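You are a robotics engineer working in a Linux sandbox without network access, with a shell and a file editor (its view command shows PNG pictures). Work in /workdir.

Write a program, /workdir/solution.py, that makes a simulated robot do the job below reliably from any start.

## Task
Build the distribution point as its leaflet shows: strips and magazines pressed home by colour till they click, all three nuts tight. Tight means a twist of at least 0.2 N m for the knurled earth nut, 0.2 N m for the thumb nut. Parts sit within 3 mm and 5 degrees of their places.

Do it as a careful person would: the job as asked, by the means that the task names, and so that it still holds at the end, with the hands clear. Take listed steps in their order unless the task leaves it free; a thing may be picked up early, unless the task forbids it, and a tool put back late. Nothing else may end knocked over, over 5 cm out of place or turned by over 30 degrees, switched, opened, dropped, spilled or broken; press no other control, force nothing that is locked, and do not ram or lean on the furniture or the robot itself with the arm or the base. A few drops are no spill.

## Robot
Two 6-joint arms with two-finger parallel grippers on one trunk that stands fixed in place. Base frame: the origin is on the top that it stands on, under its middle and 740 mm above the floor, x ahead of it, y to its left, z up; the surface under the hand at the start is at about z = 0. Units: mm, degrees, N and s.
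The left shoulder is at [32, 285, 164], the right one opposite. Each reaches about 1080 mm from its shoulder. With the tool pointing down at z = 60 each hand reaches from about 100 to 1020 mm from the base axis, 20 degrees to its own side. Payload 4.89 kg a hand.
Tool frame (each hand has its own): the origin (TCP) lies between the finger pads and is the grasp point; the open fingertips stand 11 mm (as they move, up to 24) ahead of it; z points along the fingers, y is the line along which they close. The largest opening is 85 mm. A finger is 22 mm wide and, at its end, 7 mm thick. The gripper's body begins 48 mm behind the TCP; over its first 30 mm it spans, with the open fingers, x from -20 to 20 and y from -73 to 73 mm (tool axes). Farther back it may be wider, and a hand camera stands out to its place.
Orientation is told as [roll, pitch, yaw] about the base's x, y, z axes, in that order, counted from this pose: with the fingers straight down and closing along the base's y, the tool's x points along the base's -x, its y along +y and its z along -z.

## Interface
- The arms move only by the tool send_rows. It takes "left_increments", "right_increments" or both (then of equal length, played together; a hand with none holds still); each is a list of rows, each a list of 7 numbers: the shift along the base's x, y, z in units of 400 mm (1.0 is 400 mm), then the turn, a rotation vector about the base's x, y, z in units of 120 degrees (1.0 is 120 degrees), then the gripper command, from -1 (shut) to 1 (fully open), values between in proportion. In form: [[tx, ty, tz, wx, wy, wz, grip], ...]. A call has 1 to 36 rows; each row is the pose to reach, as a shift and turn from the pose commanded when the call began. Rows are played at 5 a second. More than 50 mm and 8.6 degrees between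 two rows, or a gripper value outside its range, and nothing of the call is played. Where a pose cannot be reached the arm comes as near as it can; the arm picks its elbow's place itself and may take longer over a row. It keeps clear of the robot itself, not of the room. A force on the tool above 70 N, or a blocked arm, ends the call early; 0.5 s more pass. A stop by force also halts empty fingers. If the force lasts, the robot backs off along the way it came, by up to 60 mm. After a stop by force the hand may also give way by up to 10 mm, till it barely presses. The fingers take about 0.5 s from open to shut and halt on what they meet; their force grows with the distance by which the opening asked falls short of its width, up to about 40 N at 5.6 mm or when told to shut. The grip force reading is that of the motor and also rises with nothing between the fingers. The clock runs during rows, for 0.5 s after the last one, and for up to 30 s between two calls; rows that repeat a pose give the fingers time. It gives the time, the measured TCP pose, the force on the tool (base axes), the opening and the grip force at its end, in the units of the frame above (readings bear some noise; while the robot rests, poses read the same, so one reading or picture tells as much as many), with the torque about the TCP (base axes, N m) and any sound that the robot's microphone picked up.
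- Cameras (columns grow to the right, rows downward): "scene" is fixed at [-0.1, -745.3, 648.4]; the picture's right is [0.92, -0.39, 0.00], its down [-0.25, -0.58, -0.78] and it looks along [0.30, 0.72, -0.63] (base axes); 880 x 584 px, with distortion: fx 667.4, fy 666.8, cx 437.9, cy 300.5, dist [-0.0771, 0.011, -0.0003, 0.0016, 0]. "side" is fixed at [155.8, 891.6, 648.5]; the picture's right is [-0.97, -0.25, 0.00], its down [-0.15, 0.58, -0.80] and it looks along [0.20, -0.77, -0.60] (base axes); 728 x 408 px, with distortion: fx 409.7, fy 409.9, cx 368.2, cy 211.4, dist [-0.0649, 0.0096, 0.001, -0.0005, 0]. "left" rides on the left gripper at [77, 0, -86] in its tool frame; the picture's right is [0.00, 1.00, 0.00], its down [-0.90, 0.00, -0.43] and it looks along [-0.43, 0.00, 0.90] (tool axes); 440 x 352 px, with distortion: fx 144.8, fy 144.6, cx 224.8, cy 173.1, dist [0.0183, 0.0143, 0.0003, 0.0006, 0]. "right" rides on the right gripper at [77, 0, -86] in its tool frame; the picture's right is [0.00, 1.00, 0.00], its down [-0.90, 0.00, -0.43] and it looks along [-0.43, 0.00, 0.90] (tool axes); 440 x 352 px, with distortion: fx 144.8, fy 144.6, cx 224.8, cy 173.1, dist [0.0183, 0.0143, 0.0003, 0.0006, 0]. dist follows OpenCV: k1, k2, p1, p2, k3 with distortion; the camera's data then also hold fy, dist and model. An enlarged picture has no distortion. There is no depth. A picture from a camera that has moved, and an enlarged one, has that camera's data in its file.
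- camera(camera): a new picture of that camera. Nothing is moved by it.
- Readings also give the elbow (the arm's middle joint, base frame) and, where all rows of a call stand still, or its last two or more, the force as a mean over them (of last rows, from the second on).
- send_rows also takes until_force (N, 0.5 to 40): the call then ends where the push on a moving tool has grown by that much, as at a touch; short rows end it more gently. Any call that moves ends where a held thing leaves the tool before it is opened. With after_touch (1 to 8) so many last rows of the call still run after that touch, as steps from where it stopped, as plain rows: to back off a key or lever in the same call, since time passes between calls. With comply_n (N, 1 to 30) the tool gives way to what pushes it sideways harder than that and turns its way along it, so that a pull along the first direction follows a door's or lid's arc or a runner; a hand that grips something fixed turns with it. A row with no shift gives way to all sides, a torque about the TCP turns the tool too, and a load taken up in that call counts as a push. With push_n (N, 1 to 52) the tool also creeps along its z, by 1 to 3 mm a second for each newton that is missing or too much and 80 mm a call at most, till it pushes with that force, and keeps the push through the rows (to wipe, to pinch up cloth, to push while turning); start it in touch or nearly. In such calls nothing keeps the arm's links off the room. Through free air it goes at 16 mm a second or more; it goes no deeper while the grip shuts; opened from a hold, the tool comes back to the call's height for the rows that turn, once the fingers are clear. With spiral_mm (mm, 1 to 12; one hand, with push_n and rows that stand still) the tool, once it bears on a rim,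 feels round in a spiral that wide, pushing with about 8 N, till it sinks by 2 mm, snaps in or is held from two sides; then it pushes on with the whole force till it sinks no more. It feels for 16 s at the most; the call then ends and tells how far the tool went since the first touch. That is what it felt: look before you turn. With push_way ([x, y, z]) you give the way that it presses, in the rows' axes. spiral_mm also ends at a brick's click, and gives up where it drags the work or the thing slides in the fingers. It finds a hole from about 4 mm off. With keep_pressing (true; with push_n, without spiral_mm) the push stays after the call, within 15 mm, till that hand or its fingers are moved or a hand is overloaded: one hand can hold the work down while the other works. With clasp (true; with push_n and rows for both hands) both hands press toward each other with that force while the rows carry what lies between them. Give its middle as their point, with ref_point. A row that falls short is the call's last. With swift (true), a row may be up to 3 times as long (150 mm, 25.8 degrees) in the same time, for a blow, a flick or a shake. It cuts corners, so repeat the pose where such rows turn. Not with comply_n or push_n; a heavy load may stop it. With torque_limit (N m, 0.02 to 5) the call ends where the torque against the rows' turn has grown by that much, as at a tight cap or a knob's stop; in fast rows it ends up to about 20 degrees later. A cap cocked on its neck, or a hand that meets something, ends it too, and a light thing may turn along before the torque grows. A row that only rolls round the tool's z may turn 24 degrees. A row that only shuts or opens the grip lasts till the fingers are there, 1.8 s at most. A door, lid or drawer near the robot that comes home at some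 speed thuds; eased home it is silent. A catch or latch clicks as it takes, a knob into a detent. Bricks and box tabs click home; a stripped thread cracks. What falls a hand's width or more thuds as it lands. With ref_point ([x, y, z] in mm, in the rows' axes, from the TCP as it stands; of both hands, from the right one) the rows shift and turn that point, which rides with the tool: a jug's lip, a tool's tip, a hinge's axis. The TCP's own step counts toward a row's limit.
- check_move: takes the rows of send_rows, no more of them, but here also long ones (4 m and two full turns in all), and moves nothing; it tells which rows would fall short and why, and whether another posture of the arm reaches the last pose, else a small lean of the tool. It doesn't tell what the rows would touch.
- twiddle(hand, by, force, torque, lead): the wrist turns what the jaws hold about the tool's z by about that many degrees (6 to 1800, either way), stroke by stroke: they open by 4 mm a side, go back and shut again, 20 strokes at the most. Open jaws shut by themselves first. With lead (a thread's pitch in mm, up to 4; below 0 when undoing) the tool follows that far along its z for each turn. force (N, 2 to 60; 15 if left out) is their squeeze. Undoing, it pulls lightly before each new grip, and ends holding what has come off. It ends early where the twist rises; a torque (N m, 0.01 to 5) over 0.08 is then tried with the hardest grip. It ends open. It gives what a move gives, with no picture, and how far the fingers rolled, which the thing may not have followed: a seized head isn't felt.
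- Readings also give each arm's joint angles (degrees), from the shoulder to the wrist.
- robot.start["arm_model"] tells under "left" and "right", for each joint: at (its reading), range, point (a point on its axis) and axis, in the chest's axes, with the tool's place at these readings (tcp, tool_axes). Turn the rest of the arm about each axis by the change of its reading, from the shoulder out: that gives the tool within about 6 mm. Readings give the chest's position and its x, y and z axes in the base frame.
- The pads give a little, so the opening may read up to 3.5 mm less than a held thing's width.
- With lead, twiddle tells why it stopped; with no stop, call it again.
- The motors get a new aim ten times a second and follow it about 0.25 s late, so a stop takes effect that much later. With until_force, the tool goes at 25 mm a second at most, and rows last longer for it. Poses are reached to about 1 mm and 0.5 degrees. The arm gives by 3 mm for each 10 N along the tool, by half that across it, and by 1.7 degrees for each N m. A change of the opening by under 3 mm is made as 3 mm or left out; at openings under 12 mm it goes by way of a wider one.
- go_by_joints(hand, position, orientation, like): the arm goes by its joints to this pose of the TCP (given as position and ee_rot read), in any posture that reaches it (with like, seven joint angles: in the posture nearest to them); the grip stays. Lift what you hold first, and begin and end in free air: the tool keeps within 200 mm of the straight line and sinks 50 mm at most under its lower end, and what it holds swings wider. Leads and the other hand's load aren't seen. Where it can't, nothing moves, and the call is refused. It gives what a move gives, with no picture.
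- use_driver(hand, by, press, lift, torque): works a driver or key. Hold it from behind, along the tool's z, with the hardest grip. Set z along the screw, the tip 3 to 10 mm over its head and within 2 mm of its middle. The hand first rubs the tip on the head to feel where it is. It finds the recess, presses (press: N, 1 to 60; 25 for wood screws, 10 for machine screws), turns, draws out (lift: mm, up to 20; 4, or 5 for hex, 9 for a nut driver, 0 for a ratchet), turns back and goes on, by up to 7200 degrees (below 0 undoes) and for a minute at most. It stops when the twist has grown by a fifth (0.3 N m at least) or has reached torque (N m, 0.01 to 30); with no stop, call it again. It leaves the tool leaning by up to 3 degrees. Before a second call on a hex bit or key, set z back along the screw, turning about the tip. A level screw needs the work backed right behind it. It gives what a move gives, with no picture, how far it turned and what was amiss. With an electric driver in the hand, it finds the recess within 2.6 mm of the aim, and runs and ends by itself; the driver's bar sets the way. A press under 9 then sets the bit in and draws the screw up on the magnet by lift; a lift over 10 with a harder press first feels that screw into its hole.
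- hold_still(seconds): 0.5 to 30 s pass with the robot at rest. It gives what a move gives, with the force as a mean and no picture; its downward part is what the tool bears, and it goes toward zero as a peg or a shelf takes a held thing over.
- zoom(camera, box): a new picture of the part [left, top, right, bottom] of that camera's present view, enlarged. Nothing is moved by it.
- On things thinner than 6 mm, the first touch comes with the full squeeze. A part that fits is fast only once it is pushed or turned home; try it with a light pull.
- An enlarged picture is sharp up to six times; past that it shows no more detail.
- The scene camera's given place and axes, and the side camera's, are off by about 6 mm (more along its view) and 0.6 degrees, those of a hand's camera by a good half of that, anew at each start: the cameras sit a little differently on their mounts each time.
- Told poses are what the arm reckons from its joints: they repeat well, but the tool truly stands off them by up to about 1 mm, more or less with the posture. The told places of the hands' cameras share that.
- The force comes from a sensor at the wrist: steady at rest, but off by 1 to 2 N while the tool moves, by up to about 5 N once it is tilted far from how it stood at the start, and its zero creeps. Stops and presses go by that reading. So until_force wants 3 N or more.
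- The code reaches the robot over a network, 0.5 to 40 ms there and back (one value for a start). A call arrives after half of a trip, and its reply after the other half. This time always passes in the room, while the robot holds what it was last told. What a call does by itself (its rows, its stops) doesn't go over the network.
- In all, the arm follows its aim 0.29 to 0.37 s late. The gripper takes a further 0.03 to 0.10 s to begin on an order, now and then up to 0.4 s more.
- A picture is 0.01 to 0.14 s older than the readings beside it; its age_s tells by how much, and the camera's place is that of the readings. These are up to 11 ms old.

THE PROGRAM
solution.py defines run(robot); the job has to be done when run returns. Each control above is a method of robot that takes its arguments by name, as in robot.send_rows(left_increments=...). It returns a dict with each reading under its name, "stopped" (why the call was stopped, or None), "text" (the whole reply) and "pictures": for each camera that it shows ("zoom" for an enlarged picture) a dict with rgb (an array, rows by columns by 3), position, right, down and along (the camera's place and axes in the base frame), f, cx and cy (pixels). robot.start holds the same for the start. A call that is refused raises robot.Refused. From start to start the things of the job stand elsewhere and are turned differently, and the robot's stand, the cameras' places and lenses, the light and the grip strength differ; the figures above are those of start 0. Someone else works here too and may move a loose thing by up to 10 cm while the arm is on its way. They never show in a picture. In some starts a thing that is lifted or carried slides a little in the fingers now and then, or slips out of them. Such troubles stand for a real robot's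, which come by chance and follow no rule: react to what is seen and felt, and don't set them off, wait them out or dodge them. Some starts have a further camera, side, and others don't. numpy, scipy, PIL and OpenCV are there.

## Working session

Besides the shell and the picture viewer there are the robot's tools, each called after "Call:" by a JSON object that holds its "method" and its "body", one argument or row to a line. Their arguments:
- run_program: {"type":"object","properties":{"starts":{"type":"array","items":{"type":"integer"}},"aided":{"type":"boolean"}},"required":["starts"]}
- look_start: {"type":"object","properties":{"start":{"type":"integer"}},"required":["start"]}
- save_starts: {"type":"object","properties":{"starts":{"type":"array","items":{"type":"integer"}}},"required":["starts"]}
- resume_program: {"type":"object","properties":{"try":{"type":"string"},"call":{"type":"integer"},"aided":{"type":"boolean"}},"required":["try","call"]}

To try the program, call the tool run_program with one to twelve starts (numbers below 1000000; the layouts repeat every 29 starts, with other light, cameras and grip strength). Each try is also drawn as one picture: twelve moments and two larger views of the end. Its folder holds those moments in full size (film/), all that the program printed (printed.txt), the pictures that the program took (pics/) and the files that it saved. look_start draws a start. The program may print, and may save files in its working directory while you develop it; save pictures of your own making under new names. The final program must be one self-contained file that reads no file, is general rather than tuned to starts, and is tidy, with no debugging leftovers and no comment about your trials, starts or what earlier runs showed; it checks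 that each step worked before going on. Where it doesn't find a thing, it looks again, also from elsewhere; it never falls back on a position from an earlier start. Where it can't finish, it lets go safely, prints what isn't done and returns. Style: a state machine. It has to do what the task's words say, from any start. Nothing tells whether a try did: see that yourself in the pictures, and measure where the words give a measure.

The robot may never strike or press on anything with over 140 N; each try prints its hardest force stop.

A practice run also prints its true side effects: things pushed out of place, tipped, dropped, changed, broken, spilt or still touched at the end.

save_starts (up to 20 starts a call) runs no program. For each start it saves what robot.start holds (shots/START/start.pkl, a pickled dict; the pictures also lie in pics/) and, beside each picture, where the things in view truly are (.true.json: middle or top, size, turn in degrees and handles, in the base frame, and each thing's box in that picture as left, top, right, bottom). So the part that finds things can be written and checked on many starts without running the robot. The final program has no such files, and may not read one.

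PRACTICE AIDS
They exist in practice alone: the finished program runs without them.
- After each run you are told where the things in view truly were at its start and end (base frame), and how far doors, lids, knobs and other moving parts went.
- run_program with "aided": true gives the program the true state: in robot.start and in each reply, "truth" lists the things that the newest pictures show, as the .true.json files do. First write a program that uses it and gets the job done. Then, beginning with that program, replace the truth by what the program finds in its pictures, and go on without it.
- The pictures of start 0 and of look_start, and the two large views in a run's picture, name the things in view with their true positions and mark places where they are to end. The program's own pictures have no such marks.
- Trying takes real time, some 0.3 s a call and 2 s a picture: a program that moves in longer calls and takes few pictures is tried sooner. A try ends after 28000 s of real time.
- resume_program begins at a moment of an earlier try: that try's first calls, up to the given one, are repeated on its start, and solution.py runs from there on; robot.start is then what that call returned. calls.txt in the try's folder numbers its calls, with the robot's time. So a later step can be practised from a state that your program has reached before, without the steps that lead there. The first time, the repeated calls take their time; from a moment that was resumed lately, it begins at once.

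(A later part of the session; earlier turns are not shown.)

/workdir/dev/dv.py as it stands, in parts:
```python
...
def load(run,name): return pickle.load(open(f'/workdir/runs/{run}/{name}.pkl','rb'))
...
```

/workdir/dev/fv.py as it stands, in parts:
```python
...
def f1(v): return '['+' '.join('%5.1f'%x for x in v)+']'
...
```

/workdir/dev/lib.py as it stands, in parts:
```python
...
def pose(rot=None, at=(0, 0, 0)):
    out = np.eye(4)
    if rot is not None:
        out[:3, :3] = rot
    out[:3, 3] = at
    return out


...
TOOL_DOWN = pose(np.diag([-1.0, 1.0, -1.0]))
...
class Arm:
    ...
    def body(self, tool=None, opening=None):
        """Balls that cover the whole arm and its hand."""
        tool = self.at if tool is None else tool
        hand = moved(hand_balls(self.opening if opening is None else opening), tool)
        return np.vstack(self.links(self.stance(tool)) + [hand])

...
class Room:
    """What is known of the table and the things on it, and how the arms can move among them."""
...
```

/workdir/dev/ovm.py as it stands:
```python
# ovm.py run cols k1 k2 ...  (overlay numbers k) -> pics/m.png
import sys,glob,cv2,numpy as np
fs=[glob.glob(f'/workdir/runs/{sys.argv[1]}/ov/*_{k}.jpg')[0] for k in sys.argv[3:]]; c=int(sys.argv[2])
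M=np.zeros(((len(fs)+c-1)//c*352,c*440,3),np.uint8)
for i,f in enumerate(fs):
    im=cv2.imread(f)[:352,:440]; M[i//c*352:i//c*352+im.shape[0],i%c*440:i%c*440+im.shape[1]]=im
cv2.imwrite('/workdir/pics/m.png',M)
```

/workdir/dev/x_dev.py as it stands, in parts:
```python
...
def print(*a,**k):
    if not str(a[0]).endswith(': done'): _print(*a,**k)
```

Call:
{"method": "run_program", "body": {
  "starts": [0,2,3,5]
}}

```text
start 0: the program ran to its end; ended at 152 s after 138 calls; force stops 1, the hardest at 70 N; side effects: dp earth nut is still touched; picture: runs/020_start0/film.png
truly, at the start (base frame, mm): distribution case middle [280.0, 115.0, 49.0], turned -90.0 degrees; cable grommet middle [413.0, -28.0, 10.0], turned -111.0 degrees; cable grommet middle [428.0, -139.0, 10.0], turned -69.0 degrees; earth bar middle [351.0, -311.0, 6.0], turned -60.0 degrees; case cover middle [280.0, 391.0, 38.0], turned 147.0 degrees; terminal strip middle [329.0, -95.0, 16.0], turned -98.0 degrees; arrester magazine middle [201.0, -259.0, 14.0], turned 9.0 degrees; terminal strip middle [124.0, -95.0, 10.0], turned 31.0 degrees; arrester magazine middle [295.0, -198.0, 14.0], turned 12.0 degrees; terminal strip middle [254.0, -92.0, 16.0], turned -90.0 degrees; arrester magazine middle [250.0, -378.0, 11.0], turned 160.0 degrees; knurled earth nut middle [445.0, 23.0, 8.0], turned -93.0 degrees; thumb nut middle [445.0, 139.0, 8.0], turned 150.0 degrees; thumb nut middle [420.0, 85.0, 8.0], turned -108.0 degrees; distribution point leaflet middle [588.0, 117.0, 133.0], turned -90.0 degrees
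truly, at the end (base frame, mm): distribution case middle [280.0, 115.0, 49.0], turned -90.0 degrees; cable grommet middle [413.0, -28.0, 10.0], turned -111.0 degrees; cable grommet middle [428.0, -139.0, 10.0], turned -69.0 degrees; earth bar middle [220.0, 115.0, 28.0], turned -90.0 degrees; case cover middle [280.0, 391.0, 38.0], turned 147.0 degrees; terminal strip middle [329.0, -95.0, 16.0], turned -98.0 degrees; arrester magazine middle [201.0, -259.0, 14.0], turned 9.0 degrees; terminal strip middle [124.0, -95.0, 10.0], turned 31.0 degrees; arrester magazine middle [295.0, -198.0, 14.0], turned 12.0 degrees; terminal strip middle [254.0, -92.0, 16.0], turned -90.0 degrees; arrester magazine middle [250.0, -378.0, 11.0], turned 160.0 degrees; knurled earth nut middle [406.0, -499.0, 421.0], turned 162.0 degrees; thumb nut middle [445.0, 139.0, 8.0], turned 150.0 degrees; thumb nut middle [420.0, 85.0, 8.0], turned -108.0 degrees
truly, parts that move: white kit box lid flap turns from 90 (shut) to 0 (open) degrees: 0 at the start, 0 to 0 on the way, 0 at the end; white kit box right lid wing turns from 90 (shut) to 0 (open) degrees: 0 at the start, 0 to 0 on the way, 0 at the end
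[t=140 call=129 put_down] earth nut: the right arm did not get through: stopped in row 14 (right hand): the arm was blocked; the commanded pose is now the measured one
[t=143 call=132 put_down] earth nut: the right arm did not get through: stopped in row 3 (right hand): the force on the tool passed its limit at 70 N (the readings are from after the stop); the commanded pose is now the measured one
not done: earth nut, first grommet, second grommet, green strip, orange strip, blue strip, green magazine, orange magazine, blue magazine, cover, first thumb nut, second thumb nut
[t=145 call=135 put_down] end t 151.7 calls 138

start 2: the program ran to its end; ended at 808 s after 509 calls; force stops 0; side effects: none; picture: runs/020_start2/film.png
truly, at the start (base frame, mm): distribution case middle [304.0, 94.0, 49.0], turned -103.0 degrees; cable grommet middle [487.0, -21.0, 10.0], turned 75.0 degrees; cable grommet middle [568.0, -286.0, 10.0], turned 8.0 degrees; earth bar middle [431.0, -392.0, 6.0], turned -28.0 degrees; case cover middle [306.0, 380.0, 38.0], turned 23.0 degrees; terminal strip middle [401.0, -182.0, 16.0], turned -101.0 degrees; arrester magazine middle [328.0, -290.0, 14.0], turned 2.0 degrees; terminal strip middle [229.0, -119.0, 10.0], turned 93.0 degrees; arrester magazine middle [198.0, -212.0, 14.0], turned -3.0 degrees; terminal strip middle [315.0, -185.0, 16.0], turned -101.0 degrees; arrester magazine middle [300.0, -388.0, 11.0], turned -12.0 degrees; knurled earth nut middle [339.0, -73.0, 8.0], turned -101.0 degrees; thumb nut middle [489.0, 167.0, 8.0], turned -28.0 degrees; thumb nut middle [490.0, 48.0, 8.0], turned -179.0 degrees; distribution point leaflet middle [626.0, 65.0, 133.0], turned -90.0 degrees
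truly, at the end (base frame, mm): distribution case middle [303.0, 92.0, 49.0], turned -102.0 degrees; cable grommet middle [200.0, 49.0, 22.0], turned 78.0 degrees; cable grommet middle [228.0, 176.0, 22.0], turned 78.0 degrees; earth bar middle [244.0, 105.0, 28.0], turned 78.0 degrees; case cover middle [306.0, 380.0, 38.0], turned 23.0 degrees; terminal strip middle [366.0, 79.0, 38.0], turned 78.0 degrees; arrester magazine middle [331.0, -264.0, 14.0], turned -22.0 degrees; terminal strip middle [329.0, 87.0, 38.0], turned 78.0 degrees; arrester magazine middle [198.0, -212.0, 14.0], turned -3.0 degrees; terminal strip middle [291.0, 95.0, 38.0], turned -102.0 degrees; arrester magazine middle [348.0, -334.0, 14.0], turned 8.0 degrees; knurled earth nut middle [245.0, 105.0, 42.0], turned -22.0 degrees; thumb nut middle [489.0, 167.0, 8.0], turned -28.0 degrees; thumb nut middle [490.0, 48.0, 8.0], turned -179.0 degrees; white kit box right side middle [267.0, -961.0, 1.0], turned to 0.0 degrees (shut 90.0, open 0.0); white kit box right back ear middle [267.0, -841.0, 1.0], turned to 0.0 degrees (shut 90.0, open 0.0)
truly, parts that move: white kit box lid flap turns from 90 (shut) to 0 (open) degrees: 0 at the start, 0 to 0 on the way, 0 at the end; white kit box right lid wing turns from 90 (shut) to 0 (open) degrees: 0 at the start, 0 to 0 on the way, 0 at the end; white kit box lid turns from 90 (shut) to 0 (open) degrees: 0 at the start, 0 to 0 on the way, 0 at the end; white kit box right back ear turns from 90 (shut) to 0 (open) degrees: 0 at the start, 0 to 0 on the way, 0 at the end; white kit box left back ear turns from 90 (shut) to 0 (open) degrees: 0 at the start, 0 to 0 on the way, 0 at the end; white kit box left lid wing turns from 90 (shut) to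 0 (open) degrees: 0 at the start, 0 to 0 on the way, 0 at the end; white kit box right side turns from 90 (shut) to 0 (open) degrees: 0 at the start, 0 to 0 on the way, 0 at the end
[t=495 call=281 grip] blue strip: the left arm did not get through: stopped in row 5 (left hand): the held thing left the tool; the commanded pose is now the measured one
[t=527 call=304 grip] blue strip: the right arm did not get through: stopped in row 5 (right hand): the held thing left the tool; the commanded pose is now the measured one
[t=622 call=376 hand_over] green magazine: the left arm did not get through: stopped in row 6 (left hand): the held thing left the tool; the commanded pose is now the measured one
the green magazine was not found
not done: green magazine, orange magazine, blue magazine, cover, first thumb nut, second thumb nut
end t 808.2 calls 509

start 3: the program ran to its end; ended at 1255 s after 632 calls; force stops 0; side effects: none; picture: runs/020_start3/film.png
truly, at the start (base frame, mm): distribution case middle [330.0, -35.0, 49.0], turned -90.0 degrees; cable grommet middle [235.0, -176.0, 10.0], turned 70.0 degrees; cable grommet middle [493.0, -132.0, 10.0], turned -124.0 degrees; earth bar middle [205.0, -338.0, 6.0], turned 124.0 degrees; case cover middle [236.0, 231.0, 38.0], turned 156.0 degrees; terminal strip middle [441.0, -261.0, 10.0], turned -6.0 degrees; arrester magazine middle [449.0, -369.0, 11.0], turned 157.0 degrees; terminal strip middle [136.0, -146.0, 10.0], turned -179.0 degrees; arrester magazine middle [316.0, -368.0, 14.0], turned -2.0 degrees; terminal strip middle [317.0, -257.0, 16.0], turned -102.0 degrees; arrester magazine middle [236.0, -449.0, 11.0], turned 22.0 degrees; knurled earth nut middle [389.0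, -205.0, 8.0], turned 71.0 degrees; thumb nut middle [461.0, 65.0, 8.0], turned 56.0 degrees; thumb nut middle [468.0, -63.0, 8.0], turned 123.0 degrees; distribution point leaflet middle [626.0, -35.0, 133.0], turned -90.0 degrees
truly, at the end (base frame, mm): distribution case middle [328.0, -35.0, 49.0], turned -90.0 degrees; cable grommet middle [237.0, 31.0, 22.0], turned 90.0 degrees; cable grommet middle [236.0, -99.0, 22.0], turned -90.0 degrees; earth bar middle [268.0, -35.0, 28.0], turned 90.0 degrees; case cover middle [329.0, -35.0, 70.0], turned 90.0 degrees; terminal strip middle [392.0, -35.0, 38.0], turned 90.0 degrees; arrester magazine middle [392.0, -35.0, 57.0], turned 90.0 degrees; terminal strip middle [354.0, -35.0, 38.0], turned 90.0 degrees; arrester magazine middle [354.0, -35.0, 57.0], turned 90.0 degrees; terminal strip middle [316.0, -35.0, 38.0], turned -90.0 degrees; arrester magazine middle [316.0, -35.0, 57.0], turned 90.0 degrees; knurled earth nut middle [268.0, -34.0, 42.0], turned 114.0 degrees; thumb nut middle [328.0, -122.0, 94.0], turned 19.0 degrees; thumb nut middle [328.0, 52.0, 94.0], turned 105.0 degrees; scrap tray middle [385.0, 485.0, 13.0], turned -93.0 degrees
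truly, parts that move: white kit box lid flap turns from 90 (shut) to 0 (open) degrees: 0 at the start, 0 to 0 on the way, 0 at the end; white kit box right lid wing turns from 90 (shut) to 0 (open) degrees: 0 at the start, 0 to 0 on the way, 0 at the end
[t=84 call=80 grip] earth bar: the earth bar is not where it was
[t=442 call=239 check] green strip: it sits 3.3 mm and 1.1 degrees off its seat
[t=614 call=363 approach] green magazine: no free way was found for the left arm
[t=1024 call=550 grip] second thumb nut: the second thumb nut is not where it was
[t=1047 call=566 grip] second thumb nut: the second thumb nut is not where it was
[t=1083 call=602 line_up] second thumb nut: its seat is not where it was
[t=1242 call=626 tighten] second thumb nut: it did not get tight: it turns on and on
not done: second thumb nut
end t 1255.0 calls 632

start 5: the program ran to its end; ended at 1140 s after 536 calls; force stops 0; side effects: none; picture: runs/020_start5/film.png
truly, at the start (base frame, mm): distribution case middle [260.0, 115.0, 49.0], turned -92.0 degrees; cable grommet middle [404.0, -59.0, 10.0], turned -71.0 degrees; cable grommet middle [375.0, -312.0, 10.0], turned -163.0 degrees; earth bar middle [403.0, -154.0, 6.0], turned -63.0 degrees; case cover middle [284.0, 390.0, 38.0], turned 66.0 degrees; terminal strip middle [344.0, -107.0, 16.0], turned -88.0 degrees; arrester magazine middle [161.0, -265.0, 14.0], turned 7.0 degrees; terminal strip middle [151.0, -90.0, 10.0], turned -177.0 degrees; arrester magazine middle [256.0, -188.0, 14.0], turned 2.0 degrees; terminal strip middle [256.0, -85.0, 16.0], turned -79.0 degrees; arrester magazine middle [308.0, -370.0, 11.0], turned -108.0 degrees; knurled earth nut middle [399.0, 13.0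, 8.0], turned 74.0 degrees; thumb nut middle [400.0, 193.0, 8.0], turned -130.0 degrees; thumb nut middle [407.0, 109.0, 8.0], turned 107.0 degrees; distribution point leaflet middle [578.0, 84.0, 133.0], turned -91.0 degrees
truly, at the end (base frame, mm): distribution case middle [252.0, 68.0, 49.0], turned -91.0 degrees; cable grommet middle [161.0, 135.0, 22.0], turned -91.0 degrees; cable grommet middle [159.0, 5.0, 22.0], turned -91.0 degrees; earth bar middle [192.0, 70.0, 28.0], turned -91.0 degrees; case cover middle [252.0, 69.0, 70.0], turned -91.0 degrees; terminal strip middle [316.0, 67.0, 38.0], turned -91.0 degrees; arrester magazine middle [316.0, 67.0, 57.0], turned 89.0 degrees; terminal strip middle [278.0, 68.0, 38.0], turned 89.0 degrees; arrester magazine middle [278.0, 68.0, 57.0], turned 89.0 degrees; terminal strip middle [240.0, 68.0, 38.0], turned -91.0 degrees; arrester magazine middle [240.0, 68.0, 57.0], turned 89.0 degrees; knurled earth nut middle [192.0, 69.0, 42.0], turned 78.0 degrees; thumb nut middle [251.0, -19.0, 94.0], turned 30.0 degrees; thumb nut middle [253.0, 155.0, 94.0], turned 131.0 degrees
truly, parts that move: white kit box lid flap turns from 90 (shut) to 0 (open) degrees: 0 at the start, 0 to 0 on the way, 0 at the end; white kit box right lid wing turns from 90 (shut) to 0 (open) degrees: 0 at the start, 0 to 0 on the way, 0 at the end; white kit box right back ear turns from 90 (shut) to 0 (open) degrees: 0 at the start, 0 to 0 on the way, 0 at the end; white kit box back wall turns from 90 (shut) to 0 (open) degrees: -0 at the start, -0 to -0 on the way, -0 at the end
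[t=398 call=221 check] green strip: it sits 2.9 mm and 2.9 degrees off its seat
[t=712 call=438 carry] cover: the case is not where it was
end t 1139.6 calls 536
```

```bash
cd /workdir/dev; python3 sl.py 020_start0 104 140 j | cut -c1-400
```

```text
see 104_55 seat case q=0.95 like=0.00 d=[0 -0.1 0.1 -0.1 0 0] at=[279.9 115.7 1.3] yaw=-90 up=[0 0 1] px=2.4 cpu=0.1
#105 R {right: 2r [0.4,-0,-0.2,-0.1,0.1,-0,-1]} -> t105.8; p[219.6,116.1,85]; r[0,-0.3,89.9]; F[0,-0.1,-0.6]; M[0.02,0.01,0]; w14.1; ff40.1; joint angles: [59.5,18.2,0,109.7,128.2,89.8,-30.5]
STATE press earth bar right t=106 call=105 way=(0,0,0,0,16) hold=[0.5 0 -1.0 0 0.4 -0.1]
#106 R {right: 16r [0,0,-43.1,0,0,0,-1],until_force: 6.0} -> t109.3; p[220.1,116,48]; r[0,-0.2,89.9]; F[-0.3,-0.1,1.1]; M[07,05,0.03]; w14.1; ff39.9; joint angles: [59.5,21.7,0,111.6,133.5,89.9,-30.5]; STOP 15 (right hand): FORCE;
sink 6.0 -> height -0.74 side [0.2 0.1]
#107 R {right: 4r [0,0,-6.8,0,0,0,-1],until_force: 10.0} -> t110.6; p[220.1,116.1,48]; r[0,-0.2,89.9]; F[-0.2,0.1,1.8]; M[08,02,0.03]; w14.1; ff40.7; joint angles: [59.5,21.7,0,111.6,133.4,89.9,-30.5]; STOP 4 (right hand): FORCE;
sink 10 -> height -0.74 side [0.2 0.2]
height -0.74
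STATE release earth bar right t=111 call=107 way=(0,0,0,0,16) hold=[0.5 0 -1.0 0 0.4 -0.1]
#108 R {right: 1r [0,0,0,0,0,0,-0.5]} -> t111.7; p[220.1,116,47.9]; r[0,-0.2,89.9]; F[-0.2,-0.2,0.8]; mF[-0.17,-0.12,0.82]; M[0,02,0.02]; w21.6; ff0.0; joint angles: [59.5,21.7,0,111.6,133.5,89.9,-30.5]
#109 R {right: 13r [-0,-0.1,35,0,0,0,-0.5],until_force: 12.0} -> t115.0; p[220.2,116,83.2]; r[0,-0.2,89.9]; F[-0.1,-0.5,-0.5]; M[0.06,0.01,01]; w21.6; ff0.1; joint angles: [59.5,18.4,0,109.7,128.3,89.9,-30.5]
#110 R {right: 4r [-0,-0.1,35,0,0,0,-0.5]} -> t116.5; p[219.9,116.1,117.8]; r[0,-0.2,89.9]; F[-0.4,-0.4,0]; M[0.06,02,0.01]; w21.6; ff0.2; joint angles: [59.5,15.5,0,107.5,123.2,89.9,-30.5]
STATE check earth bar right t=116 call=110 way=(0,0,0,0,16)
see 111_56 lying case q=0.83 like=0.77 d=[0 0.5 -0.1 -0.1 0 -0] at=[280.3 115.7 1.2] yaw=-90 up=[0 0 1] px=0.8 cpu=0.7
see 112_57 seated earth bar q=0.82 like=0.82 d=[-0.3 -0.5 0.1 -0.5 -0.2 0] at=[219.8 115.9 23.4] yaw=-90 up=[0 0 1] px=3.1 cpu=0.2
STATE approach earth nut right t=116 call=112 way=None
#113 R check_move {right: 10r [226.6,-91.7,-20.4,-0.3,-0,-27,-0.5]} -> every row is in reach
#114 R {right: 11r [226.6,-91.7,-20.4,-0.3,-0,-27,-0]} -> t121.3; p[446.4,24.1,97.5]; r[0.1,0.1,63]; F[-0.2,0,0.4]; M[01,01,0.02]; w41.6; ff0.0; joint angles: [35.8,20.7,0,103.7,124.2,90,-27.2]
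see 115_58 lying earth nut q=0.71 like=0.93 d=[-1.5 -0.3 0.1 0 0 -0] at=[445.0 24.1 0.1] yaw=2.9 up=[0 0 1] px=3.9 cpu=0.1
STATE grip earth nut right t=121 call=115 way=(60,0,0,0,16)
#116 R {right: 4r [-1.8,0.1,-28,0.1,-0.2,-0.1,-0]} -> t123.0; p[444.7,24,69.6]; r[0.1,0.1,63]; F[0.2,-0.4,0.5]; M[0.04,0.06,0.01]; w41.6; ff0.1; joint angles: [35.9,22.9,0,105.5,128.3,90,-27.1]
#117 R {right: 15r [0,0,-42,0,0,0,-0],until_force: 6.0} -> t126.7; p[444.8,24.5,27.4]; r[0.1,0.1,63]; F[-0.2,-0.4,0.5]; M[0.04,03,0]; w41.6; ff0.1; joint angles: [35.9,26.9,0,107.4,134.1,90,-27.1]
see 118_59 lying earth nut q=0.78 like=0.94 d=[0 -0.1 0.2 -0.1 0 -0] at=[445.0 23.9 0.2] yaw=2.9 up=[0 0 1] px=5.6 cpu=0.1
#119 R {right: 2r [0,-0.1,0.3,-0,-0.2,-0.1,-0],until_force: 6.0} -> t127.9; p[444.7,24.5,27.5]; r[-0.4,0.1,62.5]; F[-0.4,-0.2,0.3]; M[0.01,04,0.03]; w41.6; ff0.1; joint angles: [36.1,26.8,0,107.5,134.5,90.4,-26.4]
#120 R {right: 1r [0,0,0,0,0,0,-1]} -> t129.0; p[444.7,24.3,28.4]; r[-0.5,0.1,62.5]; F[-0.3,-0.6,0.2]; mF[-0.33,-0.49,0.34]; M[0.08,0.01,0]; w25.6; ff40.0; joint angles: [36.1,26.7,0,107.5,134.4,90.4,-26.4]
see 121_60 learn_hold earth nut q=0.69 like=0.00 d=[0.4 0 0 -0.1 -0.1 -0] at=[445.1 23.7 0.8] yaw=2.6 up=[0 0 1] px=4.3 cpu=0.0
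#122 R {right: 5r [0,0,70,0,0,0,-1]} -> t130.9; p[444.4,24.2,98.1]; r[-0.4,0.1,62.5]; F[-0.3,-0.2,-0.8]; M[0.02,01,0]; w25.6; ff39.8; joint angles: [36.1,20.5,0,104,124.7,90.4,-26.4]
see 123_61 hold earth nut* q=0.81 like=0.00 d=[0 0 0 0 0 0] at=[444.7 23.4 70.5] yaw=2.5 up=[0 0 1] px=4.3 cpu=0.0
STATE carry earth nut right t=131 call=123 way=(60,0,0,0,16) hold=[0.3 0 0 -0.1 -0.1 0]
#124 R check_move {right: 10r [-224.3,92,50.8,0.3,0.3,27.5,-1]} -> every row is in reach
#125 R {right: 11r [-224.3,92,50.8,0.3,0.3,27.5,-1]} -> t134.4; p[220.2,116.1,148.9]; r[0,-0.3,90.2]; F[0.2,-0.4,-0.1]; M[0.04,0.05,0.03]; w25.2; ff40.2; joint angles: [59.4,13.3,0,105.3,118.8,89.9,-30.7]
see 126_62 lying case q=0.84 like=0.77 d=[0.1 0 -0.1 0 0.1 0] at=[280.3 115.6 1.1] yaw=-90 up=[0 0 1] px=0.8 cpu=0.7
see 127_63 hold earth nut* q=0.50 like=0.00 d=[0 0 0 0 -0.1 -0.1] at=[220.6 115.7 121.2] yaw=30.2 up=[0 0 1] px=4.3 cpu=0.1
see 127_64 hold earth nut* q=0.79 like=0.00 d=[-23.7 -0.1 5.2 -0.1 49.0 -0] at=[220.7 118.4 125.8] yaw=21.0 up=[-0.4 -0.6 0.7] px=4.4 cpu=0.4
STATE carry earth nut right t=134 call=127 way=(60,0,0,0,16) hold=[-23.5 -0.1 4.9 -0.2 48.9 0]
STATE put_down earth nut right t=134 call=127 way=(60,0,0,0,16) hold=[-23.5 -0.1 4.9 -0.2 48.9 0]
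#128 R check_move {right: 18r [295.9,-265.5,-65.6,44,25.2,56.1,-1]} -> every row is in reach
#129 R {right: 19r [295.9,-265.5,-65.6,44,25.2,56.1,-1]} -> t140.3; p[478.1,-117.9,242]; r[9.5,-43.5,142.1]; F[0.2,-2.6,0.7]; M[0.13,0,-0.21]; w25.2; ff40.0; joint angles: [9.6,19.7,0,83,63.6,67.1,-144.5]; the right wrist leant on something,up to 52 N; hardest press of base,trunk or arm so far: 52 N; stops so far: 1; STOP 14 (right hand): the arm was blocked; =meas
TROUBLE in put_down: the right arm did not get through: STOP 14 (right hand): the arm was blocked; =meas
STATE recover earth nut right t=140 call=129 way=(60,0,0,0,16) hold=[-23.5 -0.1 4.9 -0.2 48.9 0]
#130 R hold_still {seconds: 0.5} -> t141.4; p[478,-117.9,241.9]; r[9.6,-43.5,142.1]; F[-0.2,-2.7,0.8]; mF[04,-2.65,0.68]; M[0.15,03,-0.25]; w25.2; ff40.1; joint angles: [9.6,19.7,0,83,63.6,67.1,-144.5]; hardest press of base,trunk or arm so far: 52 N; stops so far: 1
STATE carry earth nut right t=141 call=130 way=(60,0,0,0,16) hold=[-23.5 -0.1 4.9 -0.2 48.9 0]
STATE put_down earth nut right t=141 call=130 way=(60,0,0,0,16) hold=[-23.5 -0.1 4.9 -0.2 48.9 0]
#131 R check_move {right: 7r [38.6,-31.8,-158.3,8.6,0.6,0.9,-1]} -> every row is in reach
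#132 R {right: 8r [38.6,-31.8,-158.3,8.6,0.6,0.9,-1]} -> t142.6; p[487.9,-127.2,246.6]; r[7,-45.3,144.3]; F[-0.1,-2.8,0.7]; M[0.11,03,-0.25]; w25.2; ff39.4; joint angles: [8,20.5,0,81.5,61.6,66.5,-148]; the right wrist leant on something,up to 74 N; hardest press of base,trunk or arm so far: 53 N; stops so far: 2,the hardest at 70 N; STOP 3 (right hand): the force on the tool passed its limit at 7
TROUBLE in put_down: the right arm did not get through: STOP 3 (right hand): the force on the tool passed its limit at 70 N (the readings are from after the stop); =meas
STATE give_up earth nut right t=143 call=132 way=(60,0,0,0,16) hold=[-23.5 -0.1 4.9 -0.2 48.9 0]
STATE recover earth nut right t=143 call=132 way=(60,0,0,0,16) hold=[-23.5 -0.1 4.9 -0.2 48.9 0]
#133 R hold_still {seconds: 0.5} -> t143.6; p[487.8,-127.1,246.5]; r[7.1,-45.2,144.3]; F[-0.2,-2.6,1]; mF[-0.24,-2.78,0.92]; M[0.09,05,-0.24]; w25.2; ff39.5; joint angles: [8,20.5,0,81.5,61.7,66.6,-147.9]; the right wrist leant on something,up to 6 N; hardest press of base,trunk or arm so far: 53 N; stops so far: 2,the hardest at 70 N
STATE put_down earth nut right t=144 call=133 way=(60,0,0,0,16) hold=[-23.5 -0.1 4.9 -0.2 48.9 0]
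#134 R check_move {right: 6r [28.8,-22.6,-162.9,6.2,0.4,0.4,-1]} -> every row is in reach
#135 R {right: 7r [28.8,-22.6,-162.9,6.2,0.4,0.4,-1]} -> t144.6; p[486,-126.6,249.2]; r[6.6,-45.9,145.1]; F[0.1,-2.8,0.7]; M[0.15,0.01,-0.26]; w25.2; ff40.0; joint angles: [8,20.5,0,81.2,60.7,66.3,-148.9]; the right wrist leant on something,up to 67 N; hardest press of base,trunk or arm so far: 67 N; stops so far: 3,the hardest at 70 N; STOP 2 (right hand): the arm was blocked (hand on something o
TROUBLE in put_down: the right arm did not get through: STOP 2 (right hand): the arm was blocked (hand on something outside); =meas
STATE finish earth nut right t=145 call=135 way=(60,0,0,0,16) hold=[-23.5 -0.1 4.9 -0.2 48.9 0]
#136 R check_move {right: 27r [-78.9,-373,192.6,-63.8,32.8,-168,-1]} -> every row is in reach
#137 R {right: 24r [-61.5,-346.4,169,-64.3,26.2,-150.4,-1]} -> t150.2; p[424.4,-473,418]; r[3,3.1,-17.5]; F[0.1,-0.2,-0.4]; M[0.02,0.05,0.01]; w25.2; ff39.6; joint angles: [-31.2,-17.1,0,93,72.2,87.8,-13.7]; the right wrist leant on something,up to 12 N; hardest press of base,trunk or arm so far: 67 N; stops so far: 3,the hardest at 70 N
#138 R {right: 4r [-17.5,-26.6,23.6,-4,-1.5,-17.3,-1]} -> t151.7; p[407,-499.3,441.4]; r[0.2,-0.2,-34.9]; F[0,-0.5,-0.1]; M[0.07,0,0]; w25.2; ff39.8; joint angles: [-35.1,-19.9,0,92.2,72.5,89.8,-0.2]; hardest press of base,trunk or arm so far: 67 N; stops so far: 3,the hardest at 70 N
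```

View /workdir/runs/020_start0/film.png

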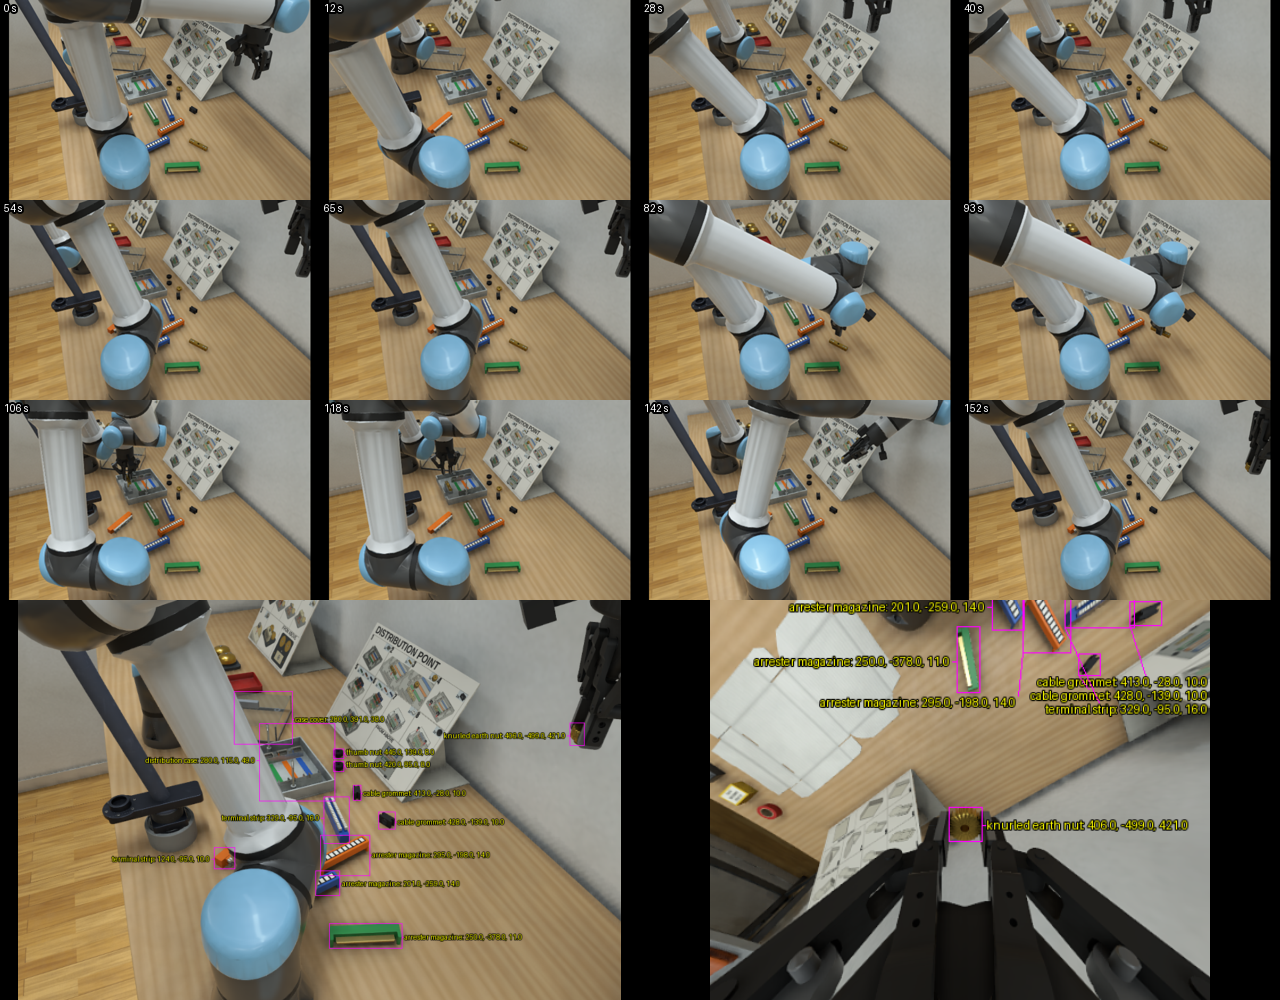

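```bash
cd /workdir/dev; python3 ovm.py 020_start0 4 60 61 63 64; cat > t7.py <<'EOF'
from fv import *
class Rb:
    start=pickle.load(open('/workdir/shots/0/start.pkl','rb'))
room=Room(Rb); R,L=room.arms
for p,r in [([478.1,-117.9,242],[9.5,-43.5,142.1]),([487.9,-127.2,246.6],[7,-45.3,144.3])]:
    R.at=pose(Rotation.from_euler('xyz',r,degrees=True).as_matrix(),p)@TOOL_DOWN; R.opening=25
    b=R.body(); i=(b[:,0]+b[:,3]).argmax(); print(i,f1(b[i]),b[i,0]+b[i,3])
EOF
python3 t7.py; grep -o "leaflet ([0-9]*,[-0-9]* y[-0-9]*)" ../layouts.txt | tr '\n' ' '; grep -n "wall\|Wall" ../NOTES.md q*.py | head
```

```text
38 [643.9 -192.5 428.2  43.0] 686.8742357175478
38 [655.5 -208.6 428.3  43.0] 698.4787274043201
leaflet (588,117 y-90) leaflet (631,94 y-90) leaflet (626,65 y-90) leaflet (626,-35 y-90) leaflet (629,64 y-91) leaflet (578,84 y-91) leaflet (625,6 y-92) leaflet (631,73 y-89) leaflet (626,65 y-90) leaflet (619,70 y-89) leaflet (576,115 y-90) leaflet (629,-203 y-90) leaflet (637,76 y-90) leaflet (585,108 y-91) leaflet (628,-133 y-91) leaflet (626,-35 y-90) leaflet (626,65 y-90) leaflet (629,-153 y-93) leaflet (631,-351 y-90) leaflet (627,75 y-93) leaflet (621,-103 y-87) leaflet (626,95 y-92) leaflet (626,65 y-90) leaflet (629,-1 y-90) leaflet (618,56 y-89) leaflet (577,127 y-93) leaflet (616,43 y-88) leaflet (588,117 y-90) leaflet (631,94 y-90) leaflet (626,65 y-90) 
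```

View /workdir/pics/m.png

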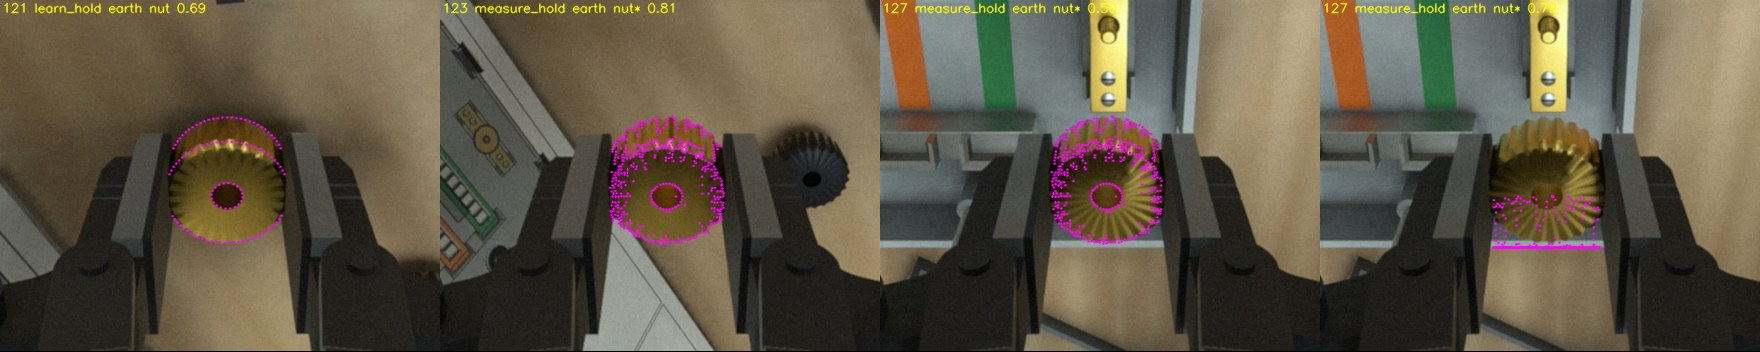

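```bash
cd /workdir; ls dev; wc -l dev/*.py
```

```text
a_geom.py
b_things.py
base.py
build.py
c_vision.bak
c_vision.py
cal0.pkl
cal1.pkl
calR.pkl
colours.pkl
d_arm.py
dv.py
e_room.py
f_eyes.py
fv.py
g_job.py
lib.py
m1.py
m10.py
m2.py
m3.py
m4.py
m5.py
m6.py
m7.py
m8.py
m9.py
meas.py
mkexp.sh
mont.py
mounts.pkl
ovm.py
p1.py
p2.py
p3.py
p4.py
p5.py
q1.py
q2.py
q3.py
q4.py
q5.py
rows1.pkl
rows11.pkl
sl.py
t1.py
t2.py
t3.py
t4.py
t5.py
t6.py
t7.py
t8.py
x1.py
x2.py
x3.py
x4.py
x5.py
x6.py
x7.py
x8.py
x_common.py
x_dev.py
x_run.py
   227 dev/a_geom.py
   161 dev/b_things.py
    65 dev/base.py
     8 dev/build.py
   269 dev/c_vision.py
   241 dev/d_arm.py
    22 dev/dv.py
   327 dev/e_room.py
   187 dev/f_eyes.py
    29 dev/fv.py
   345 dev/g_job.py
  1757 dev/lib.py
    16 dev/m1.py
    13 dev/m10.py
    18 dev/m2.py
    16 dev/m3.py
    29 dev/m4.py
    21 dev/m5.py
    19 dev/m6.py
    44 dev/m7.py
    21 dev/m8.py
    18 dev/m9.py
   109 dev/meas.py
     8 dev/mont.py
     7 dev/ovm.py
    43 dev/p1.py
    63 dev/p2.py
    47 dev/p3.py
    10 dev/p4.py
    12 dev/p5.py
    50 dev/q1.py
    13 dev/q2.py
    15 dev/q3.py
    15 dev/q4.py
    12 dev/q5.py
    11 dev/sl.py
    10 dev/t1.py
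    10 dev/t2.py
    22 dev/t3.py
     9 dev/t4.py
     4 dev/t5.py
    17 dev/t6.py
     7 dev/t7.py
     9 dev/t8.py
    19 dev/x1.py
    25 dev/x2.py
    12 dev/x3.py
    15 dev/x4.py
    22 dev/x5.py
    36 dev/x6.py
    22 dev/x7.py
    28 dev/x8.py
    55 dev/x_common.py
    79 dev/x_dev.py
     1 dev/x_run.py
  4670 total
```

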